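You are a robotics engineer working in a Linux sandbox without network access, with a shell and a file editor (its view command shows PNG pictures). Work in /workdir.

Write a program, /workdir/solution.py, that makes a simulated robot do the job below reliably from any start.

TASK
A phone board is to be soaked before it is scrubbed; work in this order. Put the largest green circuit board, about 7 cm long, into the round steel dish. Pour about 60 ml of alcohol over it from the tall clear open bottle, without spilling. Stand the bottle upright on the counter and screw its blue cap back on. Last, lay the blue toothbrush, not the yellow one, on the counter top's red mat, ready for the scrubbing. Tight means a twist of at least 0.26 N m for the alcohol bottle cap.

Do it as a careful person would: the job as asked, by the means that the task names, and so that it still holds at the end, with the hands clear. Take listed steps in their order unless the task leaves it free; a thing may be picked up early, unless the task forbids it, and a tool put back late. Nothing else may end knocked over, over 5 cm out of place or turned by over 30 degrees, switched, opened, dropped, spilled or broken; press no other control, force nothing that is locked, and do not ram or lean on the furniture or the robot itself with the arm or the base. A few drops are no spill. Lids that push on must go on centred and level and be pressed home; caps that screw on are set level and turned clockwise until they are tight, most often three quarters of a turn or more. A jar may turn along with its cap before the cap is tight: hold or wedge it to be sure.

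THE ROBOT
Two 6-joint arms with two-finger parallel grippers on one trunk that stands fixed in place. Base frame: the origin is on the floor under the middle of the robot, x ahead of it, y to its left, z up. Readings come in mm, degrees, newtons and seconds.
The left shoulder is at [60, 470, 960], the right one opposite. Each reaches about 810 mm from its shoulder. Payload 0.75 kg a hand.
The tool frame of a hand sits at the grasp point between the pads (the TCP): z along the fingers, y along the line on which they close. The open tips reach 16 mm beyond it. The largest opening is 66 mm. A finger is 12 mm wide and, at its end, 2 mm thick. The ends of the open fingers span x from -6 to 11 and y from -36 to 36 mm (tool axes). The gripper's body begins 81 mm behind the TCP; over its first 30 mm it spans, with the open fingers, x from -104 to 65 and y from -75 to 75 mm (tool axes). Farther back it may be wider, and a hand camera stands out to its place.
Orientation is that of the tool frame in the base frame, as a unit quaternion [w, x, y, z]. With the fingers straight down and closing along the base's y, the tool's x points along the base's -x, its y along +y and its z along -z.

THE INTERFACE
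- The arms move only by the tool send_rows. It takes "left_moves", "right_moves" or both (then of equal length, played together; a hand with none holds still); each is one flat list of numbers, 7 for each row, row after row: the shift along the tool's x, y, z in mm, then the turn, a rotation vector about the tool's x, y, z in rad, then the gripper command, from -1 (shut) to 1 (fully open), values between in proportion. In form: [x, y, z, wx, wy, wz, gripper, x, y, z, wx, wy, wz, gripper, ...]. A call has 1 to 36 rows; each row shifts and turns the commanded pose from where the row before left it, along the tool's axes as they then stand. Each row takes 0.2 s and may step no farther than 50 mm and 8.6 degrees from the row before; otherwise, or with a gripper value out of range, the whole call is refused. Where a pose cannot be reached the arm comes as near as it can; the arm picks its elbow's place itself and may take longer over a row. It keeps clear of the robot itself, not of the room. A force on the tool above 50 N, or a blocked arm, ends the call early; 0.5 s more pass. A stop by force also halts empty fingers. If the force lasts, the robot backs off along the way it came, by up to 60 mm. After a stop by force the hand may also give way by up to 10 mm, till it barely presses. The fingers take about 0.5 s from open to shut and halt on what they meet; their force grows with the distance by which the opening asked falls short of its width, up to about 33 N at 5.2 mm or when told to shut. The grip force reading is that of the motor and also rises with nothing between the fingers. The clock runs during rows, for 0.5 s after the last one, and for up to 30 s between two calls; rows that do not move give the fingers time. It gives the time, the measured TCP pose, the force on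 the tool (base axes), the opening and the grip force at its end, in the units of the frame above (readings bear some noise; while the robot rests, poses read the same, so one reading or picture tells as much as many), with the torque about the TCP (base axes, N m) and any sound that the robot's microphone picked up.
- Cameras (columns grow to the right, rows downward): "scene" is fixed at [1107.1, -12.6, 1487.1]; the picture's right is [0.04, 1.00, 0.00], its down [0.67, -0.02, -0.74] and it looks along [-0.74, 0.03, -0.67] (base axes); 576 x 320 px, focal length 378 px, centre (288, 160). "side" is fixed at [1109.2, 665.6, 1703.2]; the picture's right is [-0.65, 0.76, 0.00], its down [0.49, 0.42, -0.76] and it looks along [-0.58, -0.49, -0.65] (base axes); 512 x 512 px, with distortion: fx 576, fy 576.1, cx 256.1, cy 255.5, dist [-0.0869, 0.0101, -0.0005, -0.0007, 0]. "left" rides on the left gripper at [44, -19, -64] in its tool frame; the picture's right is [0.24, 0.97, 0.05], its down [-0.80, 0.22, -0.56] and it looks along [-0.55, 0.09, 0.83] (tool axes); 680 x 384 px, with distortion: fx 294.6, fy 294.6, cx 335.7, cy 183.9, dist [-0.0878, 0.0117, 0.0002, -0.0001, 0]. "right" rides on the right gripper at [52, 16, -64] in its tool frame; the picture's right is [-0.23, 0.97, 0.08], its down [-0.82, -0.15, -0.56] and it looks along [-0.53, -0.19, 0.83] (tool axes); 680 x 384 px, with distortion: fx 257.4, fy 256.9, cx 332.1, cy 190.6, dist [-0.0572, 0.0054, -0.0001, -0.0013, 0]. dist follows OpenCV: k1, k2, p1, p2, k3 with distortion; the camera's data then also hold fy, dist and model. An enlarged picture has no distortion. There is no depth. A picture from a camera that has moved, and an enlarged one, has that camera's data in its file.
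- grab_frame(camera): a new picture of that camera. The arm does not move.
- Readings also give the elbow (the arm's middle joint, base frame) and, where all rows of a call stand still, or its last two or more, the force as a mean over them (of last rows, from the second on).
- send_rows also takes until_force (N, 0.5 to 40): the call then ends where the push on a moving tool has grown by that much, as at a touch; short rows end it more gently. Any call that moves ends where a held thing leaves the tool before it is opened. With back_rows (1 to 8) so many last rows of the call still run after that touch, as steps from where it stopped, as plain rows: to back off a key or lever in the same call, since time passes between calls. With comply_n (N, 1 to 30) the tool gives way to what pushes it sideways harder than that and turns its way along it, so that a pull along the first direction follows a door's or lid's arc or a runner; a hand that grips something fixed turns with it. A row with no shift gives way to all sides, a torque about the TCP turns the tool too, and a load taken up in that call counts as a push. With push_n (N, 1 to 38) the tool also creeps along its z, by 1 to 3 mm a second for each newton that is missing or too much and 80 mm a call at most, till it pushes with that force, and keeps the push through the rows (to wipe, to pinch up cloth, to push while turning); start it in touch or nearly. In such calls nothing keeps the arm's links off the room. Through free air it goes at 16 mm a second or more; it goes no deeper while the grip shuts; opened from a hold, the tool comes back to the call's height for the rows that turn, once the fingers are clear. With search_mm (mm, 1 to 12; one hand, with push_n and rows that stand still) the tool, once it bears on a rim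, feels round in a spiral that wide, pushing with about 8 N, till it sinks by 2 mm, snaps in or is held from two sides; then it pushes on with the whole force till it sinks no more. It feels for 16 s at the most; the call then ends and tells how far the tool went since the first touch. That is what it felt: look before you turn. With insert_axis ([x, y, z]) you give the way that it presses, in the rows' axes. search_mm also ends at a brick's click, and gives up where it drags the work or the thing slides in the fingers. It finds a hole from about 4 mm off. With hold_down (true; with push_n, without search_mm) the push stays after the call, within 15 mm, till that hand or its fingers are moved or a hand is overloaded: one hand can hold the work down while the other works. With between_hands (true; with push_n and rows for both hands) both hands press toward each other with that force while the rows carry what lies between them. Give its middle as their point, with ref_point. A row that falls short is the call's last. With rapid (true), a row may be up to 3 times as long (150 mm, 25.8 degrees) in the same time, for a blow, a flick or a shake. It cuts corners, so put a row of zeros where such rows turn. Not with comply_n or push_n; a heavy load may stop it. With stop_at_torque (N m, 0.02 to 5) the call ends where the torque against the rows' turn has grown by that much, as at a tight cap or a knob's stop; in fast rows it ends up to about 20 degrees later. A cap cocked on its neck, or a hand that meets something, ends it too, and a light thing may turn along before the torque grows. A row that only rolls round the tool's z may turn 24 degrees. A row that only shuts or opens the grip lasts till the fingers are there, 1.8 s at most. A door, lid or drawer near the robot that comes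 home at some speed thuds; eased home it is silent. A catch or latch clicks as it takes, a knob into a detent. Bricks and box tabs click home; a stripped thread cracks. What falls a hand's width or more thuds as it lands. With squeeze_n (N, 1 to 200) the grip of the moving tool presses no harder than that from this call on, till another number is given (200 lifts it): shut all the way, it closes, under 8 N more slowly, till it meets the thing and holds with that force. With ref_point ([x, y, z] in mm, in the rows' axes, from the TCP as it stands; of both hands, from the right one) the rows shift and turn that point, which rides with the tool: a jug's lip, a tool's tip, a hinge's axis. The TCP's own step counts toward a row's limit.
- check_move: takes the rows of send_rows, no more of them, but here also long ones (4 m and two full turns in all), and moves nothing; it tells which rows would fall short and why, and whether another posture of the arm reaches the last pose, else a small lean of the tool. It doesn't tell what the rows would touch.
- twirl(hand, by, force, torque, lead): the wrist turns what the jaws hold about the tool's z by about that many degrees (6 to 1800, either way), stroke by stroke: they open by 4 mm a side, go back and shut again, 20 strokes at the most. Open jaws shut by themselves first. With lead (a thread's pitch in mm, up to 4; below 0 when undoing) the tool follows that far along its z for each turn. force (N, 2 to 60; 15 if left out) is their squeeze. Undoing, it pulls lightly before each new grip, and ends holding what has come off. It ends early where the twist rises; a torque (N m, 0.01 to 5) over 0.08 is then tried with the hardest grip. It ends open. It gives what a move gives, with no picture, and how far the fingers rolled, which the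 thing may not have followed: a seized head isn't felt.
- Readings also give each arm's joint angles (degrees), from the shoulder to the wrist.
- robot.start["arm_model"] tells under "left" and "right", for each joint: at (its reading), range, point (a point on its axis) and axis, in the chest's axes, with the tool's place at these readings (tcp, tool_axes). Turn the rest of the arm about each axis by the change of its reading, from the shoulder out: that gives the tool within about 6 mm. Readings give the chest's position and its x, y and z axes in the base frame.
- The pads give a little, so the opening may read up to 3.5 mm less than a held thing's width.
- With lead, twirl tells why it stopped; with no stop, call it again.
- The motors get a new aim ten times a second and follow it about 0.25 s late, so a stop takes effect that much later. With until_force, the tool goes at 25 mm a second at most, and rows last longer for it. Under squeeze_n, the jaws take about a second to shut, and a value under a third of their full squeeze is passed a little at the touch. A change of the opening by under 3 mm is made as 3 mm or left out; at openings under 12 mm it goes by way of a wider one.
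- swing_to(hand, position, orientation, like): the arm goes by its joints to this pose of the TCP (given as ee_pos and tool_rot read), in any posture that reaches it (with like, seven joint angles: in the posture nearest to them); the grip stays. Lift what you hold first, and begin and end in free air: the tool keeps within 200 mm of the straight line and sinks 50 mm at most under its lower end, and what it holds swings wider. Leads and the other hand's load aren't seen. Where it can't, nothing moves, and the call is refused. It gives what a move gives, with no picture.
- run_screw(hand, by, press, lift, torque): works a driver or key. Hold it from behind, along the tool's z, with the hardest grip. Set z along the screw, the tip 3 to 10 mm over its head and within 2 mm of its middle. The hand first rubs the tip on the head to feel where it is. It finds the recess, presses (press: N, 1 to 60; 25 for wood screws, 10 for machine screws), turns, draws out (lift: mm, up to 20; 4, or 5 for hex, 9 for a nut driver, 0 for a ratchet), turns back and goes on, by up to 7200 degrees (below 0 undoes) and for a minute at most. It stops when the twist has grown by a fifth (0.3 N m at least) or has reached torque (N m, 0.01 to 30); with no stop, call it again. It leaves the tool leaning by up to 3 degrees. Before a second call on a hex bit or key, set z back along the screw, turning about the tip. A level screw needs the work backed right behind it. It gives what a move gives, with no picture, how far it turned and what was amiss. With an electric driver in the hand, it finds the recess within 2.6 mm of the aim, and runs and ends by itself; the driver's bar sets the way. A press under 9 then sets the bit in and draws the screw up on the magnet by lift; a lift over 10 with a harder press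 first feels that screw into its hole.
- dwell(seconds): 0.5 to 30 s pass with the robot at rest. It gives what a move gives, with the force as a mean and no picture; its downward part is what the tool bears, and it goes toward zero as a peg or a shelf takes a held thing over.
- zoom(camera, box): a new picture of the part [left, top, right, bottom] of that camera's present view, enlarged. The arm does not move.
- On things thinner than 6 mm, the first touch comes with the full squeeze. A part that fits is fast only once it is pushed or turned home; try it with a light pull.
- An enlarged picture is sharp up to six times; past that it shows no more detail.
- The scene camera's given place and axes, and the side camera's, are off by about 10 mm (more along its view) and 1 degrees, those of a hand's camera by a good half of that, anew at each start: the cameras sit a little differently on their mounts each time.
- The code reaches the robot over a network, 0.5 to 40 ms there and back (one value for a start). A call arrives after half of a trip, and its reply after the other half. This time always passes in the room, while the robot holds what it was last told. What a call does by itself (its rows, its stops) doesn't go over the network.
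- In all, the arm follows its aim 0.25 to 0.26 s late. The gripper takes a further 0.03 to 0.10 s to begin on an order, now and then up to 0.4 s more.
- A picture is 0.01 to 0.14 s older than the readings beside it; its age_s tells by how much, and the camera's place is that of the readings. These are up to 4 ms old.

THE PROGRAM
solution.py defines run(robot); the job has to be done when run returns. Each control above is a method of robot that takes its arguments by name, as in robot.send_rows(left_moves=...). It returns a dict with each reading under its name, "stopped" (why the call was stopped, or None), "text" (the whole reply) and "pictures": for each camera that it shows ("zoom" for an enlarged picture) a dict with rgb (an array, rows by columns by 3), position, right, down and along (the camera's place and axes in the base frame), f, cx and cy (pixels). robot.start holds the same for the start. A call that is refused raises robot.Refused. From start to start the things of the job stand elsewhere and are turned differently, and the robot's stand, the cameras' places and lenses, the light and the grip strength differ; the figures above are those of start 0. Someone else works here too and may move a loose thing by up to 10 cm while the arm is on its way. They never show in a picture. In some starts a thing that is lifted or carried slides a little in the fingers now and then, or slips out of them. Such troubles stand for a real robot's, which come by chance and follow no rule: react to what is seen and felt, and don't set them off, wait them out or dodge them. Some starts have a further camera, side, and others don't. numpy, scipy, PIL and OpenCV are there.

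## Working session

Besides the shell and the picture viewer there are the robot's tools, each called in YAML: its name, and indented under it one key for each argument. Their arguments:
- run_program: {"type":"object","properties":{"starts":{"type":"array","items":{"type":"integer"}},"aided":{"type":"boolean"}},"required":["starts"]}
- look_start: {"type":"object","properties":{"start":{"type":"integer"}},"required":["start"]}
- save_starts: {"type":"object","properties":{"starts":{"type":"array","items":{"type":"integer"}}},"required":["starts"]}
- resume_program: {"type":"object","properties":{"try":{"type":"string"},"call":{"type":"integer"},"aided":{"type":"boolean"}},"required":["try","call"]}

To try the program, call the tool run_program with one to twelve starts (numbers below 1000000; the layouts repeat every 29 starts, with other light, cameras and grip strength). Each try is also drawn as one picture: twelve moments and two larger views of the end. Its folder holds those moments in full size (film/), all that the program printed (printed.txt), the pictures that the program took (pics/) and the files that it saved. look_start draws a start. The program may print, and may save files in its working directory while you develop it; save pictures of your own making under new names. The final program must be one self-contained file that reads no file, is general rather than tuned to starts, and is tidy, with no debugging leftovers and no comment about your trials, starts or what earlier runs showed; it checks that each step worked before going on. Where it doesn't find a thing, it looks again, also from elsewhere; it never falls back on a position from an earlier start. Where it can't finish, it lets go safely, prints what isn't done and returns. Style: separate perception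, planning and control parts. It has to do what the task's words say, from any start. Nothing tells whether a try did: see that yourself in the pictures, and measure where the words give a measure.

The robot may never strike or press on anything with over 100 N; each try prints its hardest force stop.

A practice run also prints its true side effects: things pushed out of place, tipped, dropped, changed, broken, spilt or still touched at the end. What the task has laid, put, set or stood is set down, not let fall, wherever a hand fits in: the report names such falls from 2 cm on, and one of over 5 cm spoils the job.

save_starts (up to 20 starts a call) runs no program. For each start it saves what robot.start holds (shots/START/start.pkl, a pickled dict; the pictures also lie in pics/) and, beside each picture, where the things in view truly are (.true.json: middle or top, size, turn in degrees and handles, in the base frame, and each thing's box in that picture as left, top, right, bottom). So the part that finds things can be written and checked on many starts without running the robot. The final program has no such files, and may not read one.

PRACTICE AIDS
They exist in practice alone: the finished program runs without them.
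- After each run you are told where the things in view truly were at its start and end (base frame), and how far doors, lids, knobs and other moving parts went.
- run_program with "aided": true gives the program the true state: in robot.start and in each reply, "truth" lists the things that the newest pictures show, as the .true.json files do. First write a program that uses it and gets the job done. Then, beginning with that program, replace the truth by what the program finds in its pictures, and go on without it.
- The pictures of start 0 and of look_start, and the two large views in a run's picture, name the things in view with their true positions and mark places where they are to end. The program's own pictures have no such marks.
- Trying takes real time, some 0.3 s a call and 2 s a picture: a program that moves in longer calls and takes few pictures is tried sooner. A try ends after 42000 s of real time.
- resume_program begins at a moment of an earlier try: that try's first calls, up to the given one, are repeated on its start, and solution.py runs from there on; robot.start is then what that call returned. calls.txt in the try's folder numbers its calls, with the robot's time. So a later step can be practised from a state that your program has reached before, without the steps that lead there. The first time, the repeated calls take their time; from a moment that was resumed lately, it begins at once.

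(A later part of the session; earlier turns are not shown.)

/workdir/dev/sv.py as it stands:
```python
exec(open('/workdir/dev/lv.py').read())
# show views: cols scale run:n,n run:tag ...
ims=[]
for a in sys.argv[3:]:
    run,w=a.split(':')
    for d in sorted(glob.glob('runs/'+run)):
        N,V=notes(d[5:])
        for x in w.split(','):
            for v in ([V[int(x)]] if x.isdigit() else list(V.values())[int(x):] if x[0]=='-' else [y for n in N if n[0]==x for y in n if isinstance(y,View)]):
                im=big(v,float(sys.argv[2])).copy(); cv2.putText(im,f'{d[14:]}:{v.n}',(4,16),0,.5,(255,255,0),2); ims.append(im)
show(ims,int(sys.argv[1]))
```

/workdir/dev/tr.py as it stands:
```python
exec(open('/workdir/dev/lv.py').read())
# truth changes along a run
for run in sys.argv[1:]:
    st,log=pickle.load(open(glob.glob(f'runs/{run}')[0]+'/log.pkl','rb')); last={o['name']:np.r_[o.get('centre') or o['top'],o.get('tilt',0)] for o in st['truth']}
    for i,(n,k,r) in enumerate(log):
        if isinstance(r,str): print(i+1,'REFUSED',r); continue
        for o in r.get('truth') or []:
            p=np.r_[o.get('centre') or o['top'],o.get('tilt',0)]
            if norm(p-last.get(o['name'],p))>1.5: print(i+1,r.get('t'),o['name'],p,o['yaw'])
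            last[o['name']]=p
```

run_program:
  starts: [6,7,8,9,10,11,12,13,25]
  aided: true

```text
start 6: the program ran to its end; ended at 538 s after 296 calls; force stops 1, the hardest at 50 N; side effects: alcohol bottle is still touched; alcohol bottle/cap is still touched; picture: runs/025_start6/film.png
truly, at the start (base frame, mm): donor board middle [338.0, 303.0, 788.0], turned -3.0 degrees; steel wash dish middle [350.0, 53.0, 807.0], turned -69.0 degrees; alcohol bottle middle [395.0, -61.0, 860.0], turned -174.0 degrees; repair counter top [639.0, 144.0, 786.0], turned 94.0 degrees; old toothbrush middle [488.0, -214.0, 793.0], turned -56.0 degrees; red heat mat top [603.0, -102.0, 788.0], turned 94.0 degrees; alcohol bottle cap middle [392.0, -169.0, 794.0], turned 91.0 degrees; black glue cap middle [558.0, 137.0, 799.0], turned -86.0 degrees; black glue tube middle [561.0, 92.0, 793.0], turned -86.0 degrees; clear glue cap middle [593.0, 139.0, 799.0], turned -86.0 degrees; clear glue tube middle [596.0, 94.0, 793.0], turned -86.0 degrees; hex screwdriver middle [638.0, 117.0, 838.0], turned 94.0 degrees; tripoint screwdriver middle [642.0, 98.0, 838.0], turned 94.0 degrees; star screwdriver middle [644.0, 74.0, 838.0], turned 94.0 degrees; cross screwdriver middle [644.0, 53.0, 838.0], turned 94.0 degrees; screen warmer plug middle [584.0, 310.0, 819.0], turned 94.0 degrees
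truly, at the end (base frame, mm): donor board middle [352.0, 48.0, 792.0], turned 0.0 degrees; steel wash dish middle [350.0, 53.0, 807.0], turned -69.0 degrees; alcohol bottle middle [415.0, -54.0, 884.0], turned -177.0 degrees; repair counter top [639.0, 144.0, 786.0], turned 94.0 degrees; old toothbrush middle [488.0, -214.0, 793.0], turned -56.0 degrees; red heat mat top [603.0, -102.0, 788.0], turned 94.0 degrees; alcohol bottle cap middle [411.0, -55.0, 956.0], turned -100.0 degrees; black glue tube middle [561.0, 92.0, 793.0], turned -86.0 degrees; clear glue tube middle [596.0, 94.0, 793.0], turned -86.0 degrees; black glue cap middle [558.0, 137.0, 799.0], turned -86.0 degrees; cross screwdriver middle [644.0, 53.0, 838.0], turned 94.0 degrees; toothbrush middle [664.0, -99.0, 795.0], turned 95.0 degrees; star screwdriver middle [644.0, 74.0, 838.0], turned 94.0 degrees; clear glue cap middle [593.0, 139.0, 799.0], turned -86.0 degrees; tripoint screwdriver middle [642.0, 98.0, 838.0], turned 94.0 degrees; screwdriver block middle [642.0, 86.0, 805.0], turned 94.0 degrees
truly, parts that move: earpiece drawer slides from 0 (shut) to 90 (open) mm: 0 at the start, 0 to 0 on the way, 0 at the end; motor drawer slides from 0 (shut) to 90 (open) mm: 0 at the start, 0 to 0 on the way, 0 at the end; ringer drawer slides from 0 (shut) to 90 (open) mm: 0 at the start, 0 to 0 on the way, 0 at the end; shield drawer slides from 0 (shut) to 90 (open) mm: 0 at the start, 0 to 0 on the way, 0 at the end; usb drawer slides from 0 (shut) to 90 (open) mm: 0 at the start, 0 to 0 on the way, 0 at the end; dispenser dish slides from 0 (shut) to 5 (open) mm: -0 at the start, -0 to -0 on the way, -0 at the end; sim tray drawer slides from 0 (shut) to 90 (open) mm: 0 at the start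, 0 to 0 on the way, 0 at the end
put_board_in_dish the left arm stopped: stopped in row 5 (left hand): the held thing left the tool; the comm
screw_cap_on the cap doesn't get tight
screw_cap_on the right arm stopped: stopped in row 5 (right hand): the force on the tool passed its lim
screw_cap_on the cap doesn't go onto the neck
screw_cap_on the cap doesn't go onto the neck
screw_cap_on the cap doesn't go onto the neck

start 7: the program ran to its end; ended at 454 s after 242 calls; force stops 0; side effects: none; picture: runs/025_start7/film.png
truly, at the start (base frame, mm): donor board middle [342.0, 322.0, 780.0], turned -36.0 degrees; steel wash dish middle [437.0, 199.0, 800.0], turned 137.0 degrees; alcohol bottle middle [405.0, -7.0, 852.0], turned 142.0 degrees; repair counter top [611.0, 165.0, 779.0], turned 94.0 degrees; old toothbrush middle [427.0, -358.0, 786.0], turned -56.0 degrees; red heat mat top [552.0, -79.0, 780.0], turned 93.0 degrees; black glue cap middle [530.0, 156.0, 791.0], turned -86.0 degrees; screen warmer plug middle [555.0, 331.0, 811.0], turned 94.0 degrees; black glue tube middle [533.0, 113.0, 786.0], turned -86.0 degrees; alcohol bottle cap middle [362.0, -162.0, 786.0], turned 151.0 degrees; clear glue cap middle [565.0, 159.0, 791.0], turned -86.0 degrees; hex screwdriver middle [612.0, 142.0, 833.0], turned 94.0 degrees; tripoint screwdriver middle [614.0, 119.0, 833.0], turned 94.0 degrees; clear glue tube middle [567.0, 115.0, 786.0], turned -86.0 degrees; star screwdriver middle [615.0, 95.0, 833.0], turned 94.0 degrees; cross screwdriver middle [614.0, 72.0, 833.0], turned 94.0 degrees
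truly, at the end (base frame, mm): donor board middle [439.0, 197.0, 784.0], turned -71.0 degrees; steel wash dish middle [438.0, 199.0, 800.0], turned 137.0 degrees; alcohol bottle middle [318.0, -59.0, 852.0], turned 140.0 degrees; repair counter top [611.0, 165.0, 779.0], turned 94.0 degrees; old toothbrush middle [550.0, -78.0, 788.0], turned 92.0 degrees; red heat mat top [553.0, -79.0, 780.0], turned 93.0 degrees; cell charger plug middle [549.0, 419.0, 811.0], turned 94.0 degrees; screen warmer plug middle [555.0, 331.0, 811.0], turned 94.0 degrees; UV lamp plug middle [543.0, 507.0, 811.0], turned 94.0 degrees; dispenser dish middle [610.0, -302.0, 877.0], slid to -0.0 (shut 0.0, open 5.0); sponge middle [547.0, -509.0, 795.0]; hot-air station plug middle [609.0, -397.0, 811.0], turned 94.0 degrees; alcohol bottle cap middle [318.0, -59.0, 922.0], turned 24.0 degrees; alcohol dispenser middle [610.0, -302.0, 823.0], turned 127.0 degrees; cell charger cord middle [623.0, 436.0, 799.0]; black glue cap middle [530.0, 156.0, 791.0], turned -86.0 degrees
truly, parts that move: dispenser dish slides from 0 (shut) to 5 (open) mm: -0 at the start, -0 to -0 on the way, -0 at the end
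put_board_in_dish the board was moved
pour_alcohol the left arm stopped: stopped in row 7 (left hand): the held thing left the tool; the comm

start 8: the program ran to its end; ended at 333 s after 194 calls; force stops 0; side effects: the hand isn't clear of donor board; picture: runs/025_start8/film.png
truly, at the start (base frame, mm): donor board middle [410.0, 356.0, 779.0], turned -93.0 degrees; steel wash dish middle [403.0, 128.0, 798.0], turned 18.0 degrees; alcohol bottle middle [496.0, -17.0, 851.0], turned 29.0 degrees; repair counter top [702.0, 158.0, 777.0], turned 92.0 degrees; old toothbrush middle [509.0, -216.0, 784.0], turned 80.0 degrees; red heat mat top [645.0, -88.0, 779.0], turned 96.0 degrees; alcohol bottle cap middle [439.0, -161.0, 785.0], turned 32.0 degrees; dispenser dish middle [689.0, -321.0, 875.0], slid to -0.0 (shut 0.0, open 5.0); black glue tube middle [622.0, 108.0, 784.0], turned -88.0 degrees; black glue cap middle [621.0, 153.0, 790.0], turned -88.0 degrees; toothbrush middle [706.0, -83.0, 786.0], turned 97.0 degrees
truly, at the end (base frame, mm): donor board middle [403.0, 493.0, 779.0], turned -102.0 degrees; steel wash dish middle [403.0, 128.0, 798.0], turned 18.0 degrees; alcohol bottle middle [496.0, -17.0, 851.0], turned 29.0 degrees; repair counter top [702.0, 158.0, 777.0], turned 92.0 degrees; old toothbrush middle [509.0, -216.0, 784.0], turned 80.0 degrees; red heat mat top [645.0, -88.0, 779.0], turned 96.0 degrees; UV lamp plug middle [647.0, 502.0, 810.0], turned 92.0 degrees; cell charger plug middle [650.0, 414.0, 810.0], turned 92.0 degrees; screen warmer plug middle [652.0, 325.0, 810.0], turned 92.0 degrees; cell charger cord middle [724.0, 428.0, 798.0]; UV lamp cord middle [788.0, 508.0, 789.0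]; screen warmer cord middle [736.0, 272.0, 792.0]; alcohol bottle cap middle [439.0, -161.0, 785.0], turned 32.0 degrees; black glue cap middle [621.0, 153.0, 790.0], turned -88.0 degrees; clear glue cap middle [656.0, 154.0, 790.0], turned -88.0 degrees; dispenser dish middle [689.0, -321.0, 875.0], slid to -0.0 (shut 0.0, open 5.0)
truly, parts that move: dispenser dish slides from 0 (shut) to 5 (open) mm: -0 at the start, -0 to -0 on the way, -0 at the end
put_board_in_dish the left arm stopped: stopped in row 3 (left hand): the held thing left the tool; the comm
put_board_in_dish the left hand missed the board
put_board_in_dish the left arm stopped: stopped in row 3 (left hand): the held thing left the tool; the comm
put_board_in_dish the left arm stopped: stopped in row 3 (left hand): the held thing left the tool; the comm
put_board_in_dish the left arm stopped: stopped in row 3 (left hand): the held thing left the tool; the comm

start 9: the program ran to its end; ended at 438 s after 245 calls; force stops 0; side effects: none; picture: runs/025_start9/film.png
truly, at the start (base frame, mm): donor board middle [337.0, 173.0, 783.0], turned 160.0 degrees; steel wash dish middle [441.0, 118.0, 802.0], turned 89.0 degrees; alcohol bottle middle [514.0, -62.0, 855.0], turned -145.0 degrees; repair counter top [665.0, 82.0, 781.0], turned 89.0 degrees; old toothbrush middle [402.0, -349.0, 788.0], turned -86.0 degrees; red heat mat top [609.0, -161.0, 783.0], turned 89.0 degrees; alcohol bottle cap middle [374.0, -213.0, 789.0], turned 61.0 degrees; black glue cap middle [584.0, 81.0, 794.0], turned -91.0 degrees; black glue tube middle [583.0, 36.0, 788.0], turned -91.0 degrees; screen warmer plug middle [623.0, 251.0, 814.0], turned 89.0 degrees; clear glue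 cap middle [619.0, 81.0, 794.0], turned -91.0 degrees; clear glue tube middle [618.0, 35.0, 788.0], turned -91.0 degrees; hex screwdriver middle [662.0, 53.0, 831.0], turned 89.0 degrees; tripoint screwdriver middle [664.0, 35.0, 831.0], turned 89.0 degrees; star screwdriver middle [663.0, 12.0, 831.0], turned 89.0 degrees; cell charger plug middle [625.0, 340.0, 814.0], turned 89.0 degrees
truly, at the end (base frame, mm): donor board middle [441.0, 117.0, 787.0], turned 170.0 degrees; steel wash dish middle [442.0, 118.0, 802.0], turned 89.0 degrees; alcohol bottle middle [431.0, -107.0, 855.0], turned -138.0 degrees; repair counter top [665.0, 82.0, 781.0], turned 89.0 degrees; old toothbrush middle [608.0, -161.0, 790.0], turned -90.0 degrees; red heat mat top [609.0, -161.0, 783.0], turned 89.0 degrees; alcohol bottle cap middle [431.0, -107.0, 925.0], turned -22.0 degrees; dispenser dish middle [640.0, -393.0, 879.0], slid to -0.0 (shut 0.0, open 5.0); UV lamp plug middle [626.0, 428.0, 814.0], turned 89.0 degrees; hot-air station plug middle [617.0, -478.0, 814.0], turned 89.0 degrees; cell charger plug middle [625.0, 340.0, 814.0], turned 89.0 degrees; sponge middle [540.0, -574.0, 797.0]; alcohol dispenser middle [640.0, -393.0, 826.0], turned 93.0 degrees; screen warmer plug middle [623.0, 251.0, 814.0], turned 89.0 degrees; flux tub lid middle [662.0, -314.0, 811.0], turned 85.0 degrees; flux tub middle [662.0, -314.0, 797.0], turned 85.0 degrees
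truly, parts that move: dispenser dish slides from 0 (shut) to 5 (open) mm: -0 at the start, -0 to -0 on the way, -0 at the end; earpiece drawer slides from 0 (shut) to 90 (open) mm: -0 at the start, -0 to -0 on the way, -0 at the end; motor drawer slides from 0 (shut) to 90 (open) mm: 0 at the start, 0 to 0 on the way, 0 at the end
put_board_in_dish the left hand missed the board

start 10: the program ran to its end; ended at 549 s after 305 calls; force stops 0; side effects: alcohol bottle is still touched; alcohol bottle/cap is still touched; picture: runs/025_start10/film.png
truly, at the start (base frame, mm): donor board middle [366.0, 285.0, 787.0], turned 117.0 degrees; steel wash dish middle [340.0, 104.0, 806.0], turned 68.0 degrees; alcohol bottle middle [502.0, -96.0, 859.0], turned 49.0 degrees; repair counter top [638.0, 172.0, 785.0], turned 93.0 degrees; old toothbrush middle [445.0, -249.0, 792.0], turned -100.0 degrees; red heat mat top [600.0, -74.0, 787.0], turned 93.0 degrees; alcohol bottle cap middle [369.0, -146.0, 793.0], turned 136.0 degrees; black glue tube middle [560.0, 120.0, 792.0], turned -87.0 degrees; black glue cap middle [557.0, 165.0, 798.0], turned -87.0 degrees; clear glue tube middle [595.0, 122.0, 792.0], turned -87.0 degrees; clear glue cap middle [592.0, 167.0, 798.0], turned -87.0 degrees; cross screwdriver middle [641.0, 78.0, 840.0], turned 93.0 degrees; hex screwdriver middle [637.0, 150.0, 840.0], turned 93.0 degrees; star screwdriver middle [642.0, 104.0, 840.0], turned 93.0 degrees; tripoint screwdriver middle [641.0, 126.0, 840.0], turned 93.0 degrees; dispenser dish middle [639.0, -301.0, 883.0], slid to -0.0 (shut 0.0, open 5.0)
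truly, at the end (base frame, mm): donor board middle [341.0, 103.0, 791.0], turned 118.0 degrees; steel wash dish middle [343.0, 103.0, 806.0], turned 67.0 degrees; alcohol bottle middle [391.0, -13.0, 860.0], turned 67.0 degrees; old toothbrush middle [445.0, -249.0, 792.0], turned -100.0 degrees; red heat mat top [600.0, -74.0, 787.0], turned 93.0 degrees; alcohol bottle cap middle [388.0, -20.0, 942.0], turned -43.0 degrees; black glue tube middle [560.0, 120.0, 792.0], turned -87.0 degrees; black glue cap middle [557.0, 165.0, 798.0], turned -87.0 degrees; clear glue tube middle [595.0, 122.0, 792.0], turned -87.0 degrees; cross screwdriver middle [641.0, 78.0, 840.0], turned 93.0 degrees; clear glue cap middle [592.0, 167.0, 798.0], turned -87.0 degrees; star screwdriver middle [642.0, 104.0, 840.0], turned 93.0 degrees; toothbrush middle [662.0, -71.0, 794.0], turned 94.0 degrees; screwdriver block middle [640.0, 114.0, 806.0], turned 93.0 degrees; tripoint screwdriver middle [641.0, 126.0, 840.0], turned 93.0 degrees; hex screwdriver middle [637.0, 150.0, 840.0], turned 93.0 degrees
truly, parts that move: dispenser dish slides from 0 (shut) to 5 (open) mm: -0 at the start, -0 to -0 on the way, -0 at the end; earpiece drawer slides from 0 (shut) to 90 (open) mm: -0 at the start, -0 to -0 on the way, -0 at the end; motor drawer slides from 0 (shut) to 90 (open) mm: 0 at the start, 0 to 0 on the way, 0 at the end; shield drawer slides from 0 (shut) to 90 (open) mm: 0 at the start, 0 to 0 on the way, 0 at the end; ringer drawer slides from 0 (shut) to 90 (open) mm: -0 at the start, -0 to -0 on the way, -0 at the end; sim tray drawer slides from 0 (shut) to 90 (open) mm: 0 at the start, 0 to 0 on the way, 0 at the end; sprung contact pins slides from 0 (shut) to 3 (open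) mm: -0 at the start, -0 to -0 on the way, -0 at the end
screw_cap_on the cap doesn't go onto the neck
screw_cap_on the cap doesn't go onto the neck
screw_cap_on the cap doesn't get tight
screw_cap_on the cap doesn't go onto the neck
screw_cap_on the cap doesn't go onto the neck

start 11: the program ran to its end; ended at 294 s after 180 calls; force stops 0; side effects: donor board is still touched; picture: runs/025_start11/film.png
truly, at the start (base frame, mm): donor board middle [319.0, 292.0, 782.0], turned 138.0 degrees; steel wash dish middle [350.0, 52.0, 802.0], turned -131.0 degrees; alcohol bottle middle [470.0, -125.0, 854.0], turned -13.0 degrees; repair counter top [653.0, 87.0, 780.0], turned 96.0 degrees; old toothbrush middle [486.0, -307.0, 787.0], turned -84.0 degrees; red heat mat top [625.0, -162.0, 782.0], turned 97.0 degrees; alcohol bottle cap middle [400.0, -231.0, 788.0], turned 74.0 degrees; black glue cap middle [573.0, 76.0, 793.0], turned -84.0 degrees; black glue tube middle [577.0, 32.0, 788.0], turned -84.0 degrees; clear glue cap middle [607.0, 79.0, 793.0], turned -84.0 degrees; hex screwdriver middle [653.0, 61.0, 833.0], turned 96.0 degrees; clear glue tube middle [612.0, 36.0, 788.0], turned -84.0 degrees; screen warmer plug middle [591.0, 251.0, 813.0], turned 96.0 degrees; tripoint screwdriver middle [658.0, 42.0, 833.0], turned 96.0 degrees; star screwdriver middle [661.0, 18.0, 833.0], turned 96.0 degrees; cross screwdriver middle [660.0, -4.0, 833.0], turned 96.0 degrees
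truly, at the end (base frame, mm): donor board middle [444.0, 214.0, 782.0], turned 137.0 degrees; steel wash dish middle [350.0, 52.0, 802.0], turned -131.0 degrees; alcohol bottle middle [470.0, -125.0, 854.0], turned -13.0 degrees; repair counter top [653.0, 87.0, 780.0], turned 96.0 degrees; old toothbrush middle [486.0, -307.0, 787.0], turned -84.0 degrees; red heat mat top [625.0, -162.0, 782.0], turned 97.0 degrees; screen warmer plug middle [591.0, 251.0, 813.0], turned 96.0 degrees; cell charger plug middle [582.0, 339.0, 813.0], turned 96.0 degrees; black glue cap middle [573.0, 76.0, 793.0], turned -84.0 degrees; clear glue cap middle [607.0, 79.0, 793.0], turned -84.0 degrees; black glue tube middle [577.0, 32.0, 788.0], turned -84.0 degrees; UV lamp plug middle [572.0, 427.0, 813.0], turned 96.0 degrees; screen warmer cord middle [678.0, 204.0, 795.0]; clear glue tube middle [612.0, 36.0, 788.0], turned -84.0 degrees; cell charger cord middle [655.0, 359.0, 801.0]; hex screwdriver middle [653.0, 61.0, 833.0], turned 96.0 degrees
truly, parts that move: earpiece drawer slides from 0 (shut) to 90 (open) mm: 0 at the start, 0 to 0 on the way, 0 at the end; shield drawer slides from 0 (shut) to 90 (open) mm: 0 at the start, 0 to 0 on the way, 0 at the end; sim tray drawer slides from 0 (shut) to 90 (open) mm: 0 at the start, 0 to 0 on the way, 0 at the end; dispenser dish slides from 0 (shut) to 5 (open) mm: -0 at the start, -0 to -0 on the way, -0 at the end; sprung contact pins slides from 0 (shut) to 3 (open) mm: -0 at the start, -0 to -0 on the way, -0 at the end
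put_board_in_dish the left hand missed the board
put_board_in_dish the left arm stopped: stopped in row 3 (left hand): the held thing left the tool; the comm
put_board_in_dish the left arm stopped: stopped in row 4 (left hand): the held thing left the tool; the comm
put_board_in_dish the left arm stopped: stopped in row 4 (left hand): the held thing left the tool; the comm
put_board_in_dish the left hand missed the board

start 12: the program ran to its end; ended at 303 s after 173 calls; force stops 0; side effects: the hand isn't clear of donor board; picture: runs/025_start12/film.png
truly, at the start (base frame, mm): donor board middle [323.0, 161.0, 790.0], turned 72.0 degrees; steel wash dish middle [384.0, 3.0, 809.0], turned -156.0 degrees; alcohol bottle middle [511.0, -104.0, 862.0], turned -121.0 degrees; repair counter top [664.0, 149.0, 788.0], turned 95.0 degrees; old toothbrush middle [561.0, -348.0, 795.0], turned -69.0 degrees; red heat mat top [624.0, -100.0, 790.0], turned 100.0 degrees; alcohol bottle cap middle [416.0, -175.0, 796.0], turned 45.0 degrees; dispenser dish middle [685.0, -327.0, 886.0], slid to -0.0 (shut 0.0, open 5.0); alcohol dispenser middle [685.0, -327.0, 833.0], turned 116.0 degrees; black glue cap middle [583.0, 135.0, 799.0], turned -85.0 degrees; black glue tube middle [586.0, 95.0, 794.0], turned -85.0 degrees; hot-air station plug middle [670.0, -413.0, 821.0], turned 95.0 degrees; flux tub lid middle [702.0, -245.0, 818.0], turned 95.0 degrees
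truly, at the end (base frame, mm): donor board middle [344.0, 83.0, 790.0], turned 50.0 degrees; steel wash dish middle [384.0, 3.0, 809.0], turned -156.0 degrees; alcohol bottle middle [511.0, -104.0, 862.0], turned -121.0 degrees; repair counter top [664.0, 149.0, 788.0], turned 95.0 degrees; old toothbrush middle [561.0, -348.0, 795.0], turned -69.0 degrees; red heat mat top [624.0, -100.0, 790.0], turned 100.0 degrees; black glue tube middle [586.0, 95.0, 794.0], turned -85.0 degrees; black glue cap middle [583.0, 135.0, 799.0], turned -85.0 degrees; clear glue tube middle [621.0, 98.0, 794.0], turned -85.0 degrees; clear glue cap middle [618.0, 138.0, 799.0], turned -85.0 degrees; alcohol bottle cap middle [416.0, -175.0, 796.0], turned 45.0 degrees; hex screwdriver middle [663.0, 120.0, 837.0], turned 95.0 degrees; screwdriver block middle [667.0, 91.0, 806.0], turned 95.0 degrees; tripoint screwdriver middle [667.0, 102.0, 837.0], turned 95.0 degrees; star screwdriver middle [669.0, 79.0, 837.0], turned 95.0 degrees; cross screwdriver middle [668.0, 59.0, 837.0], turned 95.0 degrees
truly, parts that move: dispenser dish slides from 0 (shut) to 5 (open) mm: -0 at the start, -0 to -0 on the way, -0 at the end
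put_board_in_dish the left hand missed the board
put_board_in_dish the board was moved
put_board_in_dish the left hand missed the board
put_board_in_dish the left arm stopped: stopped in row 4 (left hand): the held thing left the tool; the comm
put_board_in_dish the left arm stopped: stopped in row 4 (left hand): the held thing left the tool; the comm

start 13: the program ran to its end; ended at 388 s after 217 calls; force stops 0; side effects: none; picture: runs/025_start13/film.png
truly, at the start (base frame, mm): donor board middle [291.0, 327.0, 788.0], turned 96.0 degrees; steel wash dish middle [388.0, 32.0, 807.0], turned -44.0 degrees; alcohol bottle middle [462.0, -105.0, 860.0], turned 128.0 degrees; repair counter top [628.0, 185.0, 786.0], turned 96.0 degrees; old toothbrush middle [522.0, -336.0, 793.0], turned -78.0 degrees; red heat mat top [594.0, -62.0, 788.0], turned 101.0 degrees; alcohol bottle cap middle [397.0, -138.0, 794.0], turned 73.0 degrees; black glue tube middle [552.0, 130.0, 793.0], turned -84.0 degrees; black glue cap middle [547.0, 173.0, 799.0], turned -84.0 degrees; dispenser dish middle [646.0, -288.0, 885.0], slid to -0.0 (shut 0.0, open 5.0); cross screwdriver middle [635.0, 91.0, 844.0], turned 96.0 degrees; star screwdriver middle [635.0, 117.0, 844.0], turned 96.0 degrees; hex screwdriver middle [628.0, 161.0, 844.0], turned 96.0 degrees; tripoint screwdriver middle [633.0, 141.0, 844.0], turned 96.0 degrees; clear glue tube middle [587.0, 134.0, 793.0], turned -84.0 degrees; clear glue cap middle [582.0, 177.0, 799.0], turned -84.0 degrees
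truly, at the end (base frame, mm): donor board middle [387.0, 33.0, 792.0], turned 100.0 degrees; steel wash dish middle [388.0, 32.0, 807.0], turned -44.0 degrees; alcohol bottle middle [338.0, -53.0, 860.0], turned 138.0 degrees; repair counter top [628.0, 185.0, 786.0], turned 96.0 degrees; old toothbrush middle [590.0, -63.0, 795.0], turned -79.0 degrees; red heat mat top [593.0, -62.0, 788.0], turned 101.0 degrees; earpiece drawer middle [557.0, 619.0, 950.0], slid to -0.0 (shut 0.0, open 90.0); cell charger plug middle [557.0, 437.0, 819.0], turned 96.0 degrees; screen warmer plug middle [566.0, 349.0, 819.0], turned 96.0 degrees; UV lamp plug middle [548.0, 525.0, 819.0], turned 96.0 degrees; motor drawer middle [557.0, 619.0, 901.0], slid to 0.0 (shut 0.0, open 90.0); alcohol bottle cap middle [338.0, -53.0, 930.0], turned 25.0 degrees; dispenser dish middle [646.0, -288.0, 885.0], slid to -0.0 (shut 0.0, open 5.0); sponge middle [591.0, -470.0, 803.0]; shield drawer middle [557.0, 619.0, 852.0], slid to 0.0 (shut 0.0, open 90.0); hot-air station plug middle [648.0, -376.0, 819.0], turned 96.0 degrees
truly, parts that move: dispenser dish slides from 0 (shut) to 5 (open) mm: -0 at the start, -0 to -0 on the way, -0 at the end; earpiece drawer slides from 0 (shut) to 90 (open) mm: -0 at the start, -0 to -0 on the way, -0 at the end; motor drawer slides from 0 (shut) to 90 (open) mm: 0 at the start, 0 to 0 on the way, 0 at the end; shield drawer slides from 0 (shut) to 90 (open) mm: 0 at the start, 0 to 0 on the way, 0 at the end; sprung contact pins slides from 0 (shut) to 3 (open) mm: -0 at the start, -0 to -0 on the way, -0 at the end; sim tray drawer slides from 0 (shut) to 90 (open) mm: 0 at the start, 0 to 0 on the way, 0 at the end; usb drawer slides from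 0 (shut) to 90 (open) mm: 0 at the start, 0 to 0 on the way, 0 at the end

start 25: the program ran to its end; ended at 387 s after 216 calls; force stops 0; side effects: none; picture: runs/025_start25/film.png
truly, at the start (base frame, mm): donor board middle [341.0, 159.0, 772.0], turned 1.0 degrees; steel wash dish middle [461.0, 70.0, 791.0], turned -154.0 degrees; alcohol bottle middle [479.0, -187.0, 844.0], turned -99.0 degrees; repair counter top [657.0, 98.0, 770.0], turned 91.0 degrees; old toothbrush middle [500.0, -416.0, 777.0], turned -65.0 degrees; red heat mat top [604.0, -147.0, 772.0], turned 95.0 degrees; black glue cap middle [576.0, 92.0, 782.0], turned -89.0 degrees; alcohol bottle cap middle [396.0, -206.0, 778.0], turned 81.0 degrees; black glue tube middle [577.0, 49.0, 777.0], turned -89.0 degrees; clear glue cap middle [611.0, 93.0, 782.0], turned -89.0 degrees; hex screwdriver middle [653.0, 89.0, 822.0], turned 93.0 degrees; clear glue tube middle [612.0, 50.0, 777.0], turned -89.0 degrees; tripoint screwdriver middle [656.0, 70.0, 822.0], turned 93.0 degrees; screen warmer plug middle [609.0, 266.0, 803.0], turned 91.0 degrees; star screwdriver middle [657.0, 47.0, 822.0], turned 93.0 degrees; cross screwdriver middle [656.0, 25.0, 822.0], turned 93.0 degrees
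truly, at the end (base frame, mm): donor board middle [464.0, 69.0, 776.0], turned 39.0 degrees; steel wash dish middle [462.0, 69.0, 791.0], turned -154.0 degrees; alcohol bottle middle [368.0, -84.0, 844.0], turned -81.0 degrees; repair counter top [657.0, 98.0, 770.0], turned 91.0 degrees; old toothbrush middle [605.0, -143.0, 779.0], turned 96.0 degrees; red heat mat top [604.0, -147.0, 772.0], turned 95.0 degrees; earpiece drawer middle [622.0, 536.0, 934.0], slid to -0.0 (shut 0.0, open 90.0); alcohol bottle cap middle [368.0, -84.0, 913.0], turned -38.0 degrees; motor drawer middle [622.0, 536.0, 885.0], slid to 0.0 (shut 0.0, open 90.0); dispenser dish middle [636.0, -369.0, 868.0], slid to -0.0 (shut 0.0, open 5.0); UV lamp plug middle [605.0, 443.0, 803.0], turned 91.0 degrees; cell charger plug middle [607.0, 355.0, 803.0], turned 91.0 degrees; ringer drawer middle [620.0, 617.0, 934.0], slid to -0.0 (shut 0.0, open 90.0); shield drawer middle [622.0, 536.0, 836.0], slid to 0.0 (shut 0.0, open 90.0); screen warmer plug middle [609.0, 266.0, 803.0], turned 91.0 degrees; hot-air station plug middle [630.0, -463.0, 803.0], turned 91.0 degrees
truly, parts that move: earpiece drawer slides from 0 (shut) to 90 (open) mm: -0 at the start, -0 to -0 on the way, -0 at the end; motor drawer slides from 0 (shut) to 90 (open) mm: 0 at the start, 0 to 0 on the way, 0 at the end; ringer drawer slides from 0 (shut) to 90 (open) mm: -0 at the start, -0 to -0 on the way, -0 at the end; shield drawer slides from 0 (shut) to 90 (open) mm: 0 at the start, 0 to 0 on the way, 0 at the end; sim tray drawer slides from 0 (shut) to 90 (open) mm: 0 at the start, 0 to 0 on the way, 0 at the end; rear cam drawer slides from 0 (shut) to 90 (open) mm: 0 at the start, 0 to 0 on the way, 0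 at the end; dispenser dish slides from 0 (shut) to 5 (open) mm: -0 at the start, -0 to -0 on the way, -0 at the end
```

```bash
cd /workdir && for s in 8 11 12; do echo == $s; grep -v -E "locate (dish|bottle|cap|brush|mat)" runs/025_start$s/notes.txt | cut -c1-150 | head -64; done
```

```text
== 8
0 0 step survey 
52 91.7 locate board 24 0.82 1.00 [408.  360.  778.5] -96.00
52 91.7 step put_board_in_dish 
56 116.6 confirm board 0.49 0.98 [-1.4  1.1  0. ] 3.96
59 120.5 confirm board 0.58 0.96 [-0.1  0.1  0. ] 0.06
62 126.0 creep [0.9] [ 0.9  0.  -0. ] 0.18
63 127.3 touch 0 [-0.3  0.7 -0.5] 8.40
64 128.7 touch 2 [-0.1  0.6 -0.6] 10.40
65 130.0 touch 4 [ 0.6  0.4 -0.6] 14.70
67 132.8 hold board 31.80 [-2.4 -0.7 16.6]
68 134.4 TROUBLE the left arm stopped: stopped in row 3 (left hand): the held thing left the tool; the commanded pose is now the measured one
79 150.6 confirm dish inf 1.00 [-0.2  0.3  0. ] 0.00
79 150.6 in dish V79
79 150.6 busy 0.00
85 159.9 locate board 2 0.88 1.00 [406.4 382.3 777.7] -96.00
89 166.7 confirm board 0.50 0.99 [-0.7  1.9  0. ] 0.08
92 171.6 confirm board 0.60 0.98 [-0.1 -0.1  0. ] 0.06
95 177.0 creep [0.4] [-0.2  0.2 -0.4] 0.25
96 178.3 touch 0 [ 0.2  0.1 -0.1] 6.70
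97 179.7 touch 2 [ 0.9  0.  -0.6] 10.70
98 181.0 touch 4 [ 1.2 -0.1 -0.7] 13.50
100 184.7 hold board 13.90 [-1.9 -1.  16.7]
100 184.7 TROUBLE the left hand missed the board
109 197.7 confirm board 0.15 0.47 [-3.8 10.   0. ] 0.82
115 207.2 locate board 2 0.88 1.00 [403.7 418.1 777.7] -96.00
118 213.5 confirm board 0.51 0.96 [1.1 0.3 0. ] 0.59
121 218.0 confirm board 0.52 0.98 [-0.4  0.3  0. ] 0.22
124 223.5 creep [0.4] [0.2 0.3 0.2] 0.19
125 224.8 touch 0 [-0.6  0.4 -0.1] 6.80
126 226.2 touch 2 [-0.   0.5 -0.7] 10.70
127 227.5 touch 4 [ 0.3  0.5 -0.8] 13.90
129 230.0 TROUBLE the left arm stopped: stopped in row 3 (left hand): the held thing left the tool; the commanded pose is now the measured one
140 244.6 confirm board 0.14 0.41 [7.4 8.1 0. ] 179.07
146 254.8 locate board 2 0.88 1.00 [400.3 450.7 777.7] -96.00
149 261.5 confirm board 0.47 0.98 [1.2 0.2 0. ] 1.08
152 266.2 confirm board 0.53 0.98 [-0.   0.3  0. ] 0.01
155 271.7 creep [0.9] [ 0.2 -0.8  0.4] 0.26
156 273.0 touch 0 [-0.3 -1.8 -0.1] 7.50
157 274.3 touch 2 [-0.  -1.3 -0.6] 9.90
158 275.7 touch 4 [ 0.9 -1.4 -0.6] 16.20
160 278.5 hold board 31.60 [-1.  -1.4 16.8]
161 280.3 TROUBLE the left arm stopped: stopped in row 3 (left hand): the held thing left the tool; the commanded pose is now the measured one
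172 297.1 confirm dish inf 1.00 [-0.2  0.1  0. ] 0.00
172 297.1 in dish V172
172 297.1 busy 0.01
178 307.1 locate board 2 0.87 1.00 [397.8 489.5 777.7] -102.00
182 313.9 confirm board 0.54 0.97 [-1.   0.7  0. ] 0.10
185 318.7 confirm board 0.59 0.97 [ 0.1 -0.2  0. ] 0.13
188 324.3 creep [0.4] [ 0.4  0.2 -0.1] 0.18
189 325.6 touch 0 [-0.   0.2 -0.6] 6.60
190 326.9 touch 2 [ 0.4  0.2 -0.7] 11.50
191 328.2 touch 4 [ 1.4  0.2 -0.6] 16.20
193 331.1 hold board 31.90 [-2.6 -1.8 16.6]
194 333.2 TROUBLE the left arm stopped: stopped in row 3 (left hand): the held thing left the tool; the commanded pose is now the measured one
== 11
0 0 step survey 
52 90.9 locate board 24 0.72 1.00 [318.  290.  778.5] 132.00
52 90.9 step put_board_in_dish 
56 116.2 confirm board 0.45 0.96 [-1.4  0.2  0. ] 5.36
59 120.2 confirm board 0.49 0.98 [-0.2  0.1  0. ] 0.12
64 128.7 creep [1.3, 0.6] [ 0.2  0.  -1.1] 0.21
65 130.0 touch 0 [0.6 0.2 0.4] 5.70
66 131.3 touch 2 [ 0.8  0.1 -0.6] 9.70
67 132.7 touch 4 [ 1.   0.  -0.7] 17.00
69 136.3 hold board 13.90 [ 8.7 -0.5 16.5]
69 136.3 TROUBLE the left hand missed the board
78 149.0 confirm board 0.22 0.65 [15.1 -5.5  0. ] 0.65
80 151.2 confirm board 0.45 0.99 [ 11.1 -10.6   0. ] 0.65
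82 153.4 confirm board 0.47 0.99 [ 0. -0.  0.] 0.01
85 158.0 confirm board 0.46 0.98 [-0.2  0.4  0. ] 0.22
88 163.3 creep [0.8] [-0.8 -0.  -0. ] 0.17
89 164.7 touch 0 [-0.4  0.2 -0.8] 5.70
90 166.0 touch 2 [-0.4  0.2 -0.8] 9.60
91 167.3 touch 4 [-0.1  0.2 -0.9] 17.90
93 169.8 TROUBLE the left arm stopped: stopped in row 3 (left hand): the held thing left the tool; the commanded pose is now the measured one
104 184.2 confirm board 0.21 0.65 [12.7 -4.6  0. ] 0.38
106 186.5 confirm board 0.44 0.98 [ 11.3 -10.4   0. ] 0.47
108 188.7 confirm board 0.42 0.99 [-0.  -0.5  0. ] 0.01
111 193.4 confirm board 0.42 0.99 [-0.2  0.4  0. ] 0.12
114 198.8 creep [0.4] [-0.  -0.1 -0.7] 0.19
115 200.1 touch 0 [-0.6  0.6  0. ] 4.80
116 201.4 touch 2 [-0.4  0.3 -0.8] 7.20
117 202.8 touch 4 [ 0.1  0.2 -0.8] 13.40
119 205.4 TROUBLE the left arm stopped: stopped in row 4 (left hand): the held thing left the tool; the commanded pose is now the measured one
130 219.8 confirm board 0.21 0.65 [12.8 -6.1  0. ] 0.50
132 222.0 confirm board 0.45 0.98 [ 10.9 -10.4   0. ] 0.49
134 224.1 confirm board 0.44 1.00 [ 0.  -0.2  0. ] 0.02
137 228.6 confirm board 0.44 0.97 [-0.2  0.2  0. ] 0.14
140 234.0 creep [0.5] [-0.3 -0.4 -0.4] 0.10
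141 235.3 touch 0 [-0.1 -0.5  0.3] 6.40
142 236.6 touch 2 [ 0.2 -0.6 -0.7] 6.20
143 237.9 touch 4 [ 0.5 -0.7 -0.7] 10.80
145 240.5 TROUBLE the left arm stopped: stopped in row 4 (left hand): the held thing left the tool; the commanded pose is now the measured one
156 254.9 confirm board 0.19 0.62 [15.6 -5.3  0. ] 0.21
162 264.1 locate board 2 0.84 1.00 [415.8 227.1 779.1] 138.00
165 271.0 confirm board 0.41 0.99 [ 1.2 -0.5  0. ] 0.87
168 275.7 confirm board 0.39 1.00 [-0.3  0.3  0. ] 0.16
175 287.1 creep [1.9, 1.4, 0.2] [ 0.2 -0.2 -0. ] 0.14
176 288.4 touch 0 [ 0.5  0.1 -0.2] 5.00
177 289.7 touch 2 [ 0.7 -0.1 -0.8] 10.30
178 291.1 touch 4 [ 0.9 -0.2 -0.9] 12.10
180 293.7 hold board 13.90 [ 8.7 -0.1 16.3]
180 293.7 TROUBLE the left hand missed the board
== 12
0 0 step survey 
52 91.4 locate board 24 0.60 1.00 [324.  162.  780.5] 72.00
52 91.4 step put_board_in_dish 
56 116.3 confirm board 0.38 0.94 [-3.6 -0.6  0. ] 0.32
59 120.2 confirm board 0.35 0.86 [ 0.1 -0.3  0. ] 0.43
64 128.8 creep [2.2, 1.1] [-0.3 -0.5  1.7] 0.45
65 130.1 touch 0 [-0.8  0.2  2.6] 12.60
66 131.5 touch 2 [-0.4  0.   2.6] 16.80
68 135.1 hold board 13.90 [ 8.1  0.4 19.7]
68 135.1 TROUBLE the left hand missed the board
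77 148.0 confirm board 0.18 0.33 [-10.  -10.2   0. ] 88.40
83 157.4 locate board 2 0.63 1.00 [318.5 129.1 782.4] 72.00
86 164.1 confirm board 0.33 0.84 [-1.5 -0.5  0. ] 1.10
89 168.6 confirm board 0.17 0.15 [-4.9  5.2  0. ] 162.96
95 179.2 locate board 2 0.90 1.00 [377.  150.6 782.4] 48.00
96 182.7 TROUBLE the board was moved
104 196.1 confirm board 0.35 0.97 [ 0.5 -0.7  0. ] 0.98
107 200.6 confirm board 0.42 0.97 [0.1 0.1 0. ] 0.23
110 206.2 creep [0.5] [-0.4 -0.2  0.1] 0.09
111 207.5 touch 0 [-0.2 -0.3  1.5] 8.50
112 208.8 touch 2 [-0.  -0.4  1.5] 11.20
114 211.5 hold board 13.90 [ 8.2 -0.  18.6]
114 211.5 TROUBLE the left hand missed the board
123 224.6 confirm board 0.18 0.36 [  1.6 -12.    0. ] 83.74
129 234.0 locate board 2 0.90 1.00 [363.6 124.1 782.4] 48.00
132 240.1 confirm board 0.38 1.00 [-0.6 -0.9  0. ] 1.09
135 244.8 confirm board 0.37 0.98 [-0.2  0.4  0. ] 0.21
138 250.2 creep [0.5] [-0.1 -0.5  0.6] 0.22
139 251.6 touch 0 [ 0.1 -0.3  1.9] 9.60
140 252.9 touch 2 [ 0.4 -0.5  1.8] 14.80
142 255.6 TROUBLE the left arm stopped: stopped in row 4 (left hand): the held thing left the tool; the commanded pose is now the measured one
153 269.8 confirm board 0.19 0.68 [ -4.  -16.8   0. ] 0.08
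159 279.1 locate board 2 0.77 1.00 [348.8  97.6 782.4] 48.00
162 286.0 confirm board 0.53 0.98 [ 0.1 -1.3  0. ] 1.27
165 290.6 confirm board 0.56 0.94 [ 0.1 -0.2  0. ] 0.10
168 296.0 creep [0.5] [-0.3 -0.4  0.4] 0.16
169 297.4 touch 0 [0.2 0.  2.1] 9.80
170 298.7 touch 2 [ 0.4 -0.2  2. ] 13.40
172 301.6 hold board 31.60 [-1.9  1.6 19. ]
173 303.4 TROUBLE the left arm stopped: stopped in row 4 (left hand): the held thing left the tool; the commanded pose is now the measured one
```

```bash
cd /workdir && export OMP_NUM_THREADS=1 && python dev/tr.py 025_start8 025_start11 025_start12 025_start6 025_start9 | grep -i board | head -50; python dev/sv.py 2 1.3 025_start8:59 025_start11:59 025_start12:59,107; cat dev/lv.py | head -60; ls runs | tr '\n' ' '
```

```text
67 132.8 donor board [410. 357. 779.   0.] -92.0
68 134.4 donor board [409. 379. 779.   0.] -97.0
100 184.7 donor board [408. 413. 779.   0.] -97.0
129 230.0 donor board [406. 447. 779.   0.] -98.0
160 278.5 donor board [406. 450. 779.   0.] -98.0
161 280.3 donor board [401. 485. 779.   0.] -103.0
194 333.2 donor board [403. 493. 779.   0.] -102.0
69 136.3 donor board [345. 276. 782.   0.] 138.0
93 169.8 donor board [369. 261. 782.   0.] 137.0
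119 205.4 donor board [392. 245. 782.   0.] 137.0
145 240.5 donor board [420. 229. 782.   0.] 137.0
180 293.7 donor board [444. 214. 782.   0.] 137.0
68 135.1 donor board [319. 128. 790.   0.] 72.0
88 168.6 donor board [381. 148. 789.   0.] 49.0
114 211.5 donor board [366. 122. 789.   0.] 49.0
142 255.6 donor board [351.  94. 789.   0.] 49.0
172 301.6 donor board [348.  87. 790.   1.] 50.0
173 303.4 donor board [344.  83. 790.   0.] 50.0
68 135.3 donor board [339. 303. 812.   0.] -1.0
70 139.6 donor board [353.  52. 854.   1.] 0.0
73 141.3 donor board [356.  55. 834.   1.] 0.0
74 142.9 donor board [353.  55. 813.  10.] 0.0
75 144.4 donor board [350.  53. 803.   9.] 0.0
76 146.2 donor board [352.  47. 792.   0.] 0.0
74 151.4 donor board [370. 171. 783.   0.] 166.0
103 198.1 donor board [370. 172. 783.   0.] 167.0
104 200.0 donor board [371. 172. 809.   0.] 167.0
106 202.9 donor board [441. 117. 851.   1.] 170.0
109 204.5 donor board [445. 122. 828.   1.] 170.0
110 206.0 donor board [443. 119. 809.   1.] 169.0
111 207.5 donor board [440. 117. 799.   1.] 170.0
112 209.3 donor board [440. 116. 787.   0.] 170.0
import pickle,sys,glob,json
for _f in sorted(glob.glob('/workdir/src/[1-6]*.py')): exec(compile(open(_f).read(),_f,'exec'))
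np.set_printoptions(precision=2,suppress=True,linewidth=190,legacy='1.25')
def loadviews(run):
    out=[]
    for d in pickle.load(open(f'/workdir/runs/{run}/views.pkl','rb')):
        v=View(d,d['frame'],d['hand'],d['q'],d['gap']); v.name=d['name']; v.d=d; out.append(v)
    return out
def circ(c,r,R=np.eye(3),n=90):
    a=np.linspace(0,2*np.pi,n,endpoint=False); return np.array(c)+np.c_[r*np.cos(a),r*np.sin(a),0*a]@R.T
def dots(im,px,col=(255,0,0),s=1,r=0):
    for p in np.reshape(px,(-1,2)):
        if np.all(np.abs(p)<5000): cv2.circle(im,tuple(np.round((p+.5)*s-.5).astype(int).tolist()),r,col,-1)
def big(v,s): return cv2.resize(v.rgb if hasattr(v,'rgb') else v,None,fx=s,fy=s,interpolation=cv2.INTER_CUBIC if s>=1 else cv2.INTER_AREA)
def show(ims,cols=2,name='m'):
    H=max(i.shape[0] for i in ims); W=max(i.shape[1] for i in ims); rows=(len(ims)+cols-1)//cols
    M=np.zeros((rows*H,cols*W,3),np.uint8)
    for k,i in enumerate(ims):
        if i.ndim==2: i=np.dstack([i]*3)
        M[(k//cols)*H:(k//cols)*H+i.shape[0],(k%cols)*W:(k%cols)*W+i.shape[1]]=i
    cv2.imwrite(f'/workdir/tmp/{name}.png',M[...,::-1])
def logviews(run,errs=None):
    st,log=pickle.load(open(f'/workdir/runs/{run}/log.pkl','rb')); e=np.load(f'/workdir/runs/{errs or run}/err.npy'); out=[]
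    for n,k,r in log:
        if n in('grab_frame','zoom') and k['camera'] in HANDS:
            h=k['camera']; p=r['pictures'][h if n=='grab_frame' else 'zoom']; N=ArmModel(st,h); M=ArmModel(st,h,e[HANDS.index(h)])
            q=min(N.postures(picture_pose(p)@inverse(N.mount)),key=lambda x:abs(x-last[h]).sum()); out.append(View(p,M.camera(q),h,q,gaps[h]))
        elif not isinstance(r,str):
            for h in HANDS:
                if h+'_joint angles' in r: last[h]=np.array(r[h+'_joint angles'])[ArmModel.MOVING]; gaps[h]=r[h+'_finger_gap']
    return st,out
last={}; gaps={}
NAMES=dict(board='donor board',dish='steel wash dish',bottle='alcohol bottle',cap='alcohol bottle cap',brush='old toothbrush',mat='red heat mat')
def calviews(run):
    st,V=logviews(run); e=np.load(f'/workdir/runs/{run}/err.npy'); M={h:ArmModel(st,h,x) for h,x in zip(HANDS,e)}
    for v in V: v.blockers=[apply(M[v.hand].tool(v.q),wire(p,6)) for p in finger_parts(v.gap)+body_parts(v.gap,0)[:2]]
    T={o['name']:o for o in st['truth']}
    return V,T,M
def note(*a): pass
def notes(run):
    N=pickle.load(open(glob.glob(f'/workdir/runs/{run}')[0]+'/notes.pkl','rb')); V={}
    for n in N:
        if n[0]=='view': v=View.__new__(View); v.__dict__=n[2]; V[n[1]]=v
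    return [(n[0],n[1],*[V[x[1]] if isinstance(x,tuple) and x[:1]==('V',) else x for x in n[2:]]) for n in N if n[0]!='view'],V
def picviews(run):
    from PIL import Image
    d=glob.glob(f'/workdir/runs/{run}')[0]; S=pickle.load(open(d+'/state_put_board_in_dish.pkl','rb')); out=[]
    def mk(x): m=ArmModel.__new__(ArmModel); m.__dict__=x; return m
    for f in sorted(glob.glob(d+'/pics/*.png')):
        h=f[:-4].split('_')[-1]
        if h not in HANDS or '/000_' in f: continue
        p=json.load(open(f[:-3]+'json')); p['rgb']=np.array(Image.open(f).convert('RGB')); a=S['arms'][HANDS.index(h)]; N,M=mk(a['nominal']),mk(a['model'])
        q=N.postures(picture_pose(p)@inverse(N.mount))[0]; v=View(p,M.camera(q),h,q,66); v.blockers=[apply(M.tool(q),wire(x,6)) for x in finger_parts(66)+body_parts(66,0)[:2]]; out.append(v)
    return out,S
003_start0 004_start0 004_start3 005_start22 006_start22 007_start22 008_start0 008_start1 008_start12 008_start14 008_start17 008_start19 008_start20 008_start21 008_start4 008_start5 008_start7 008_start8 009_start21 010_start21 011_start21 012_start21 013_start0 014_start0 015_start0 015_start21 016_start21 017_start0 017_start21 018_start21 019_start21 020_start21 021_start21 022_start21 023_start2 023_start21 024_start10 024_start11 024_start12 024_start13 024_start15 024_start16 024_start18 024_start25 024_start6 024_start7 024_start8 024_start9 025_start10 025_start11 025_start12 025_start13 025_start25 025_start6 025_start7 025_start8 025_start9 
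```

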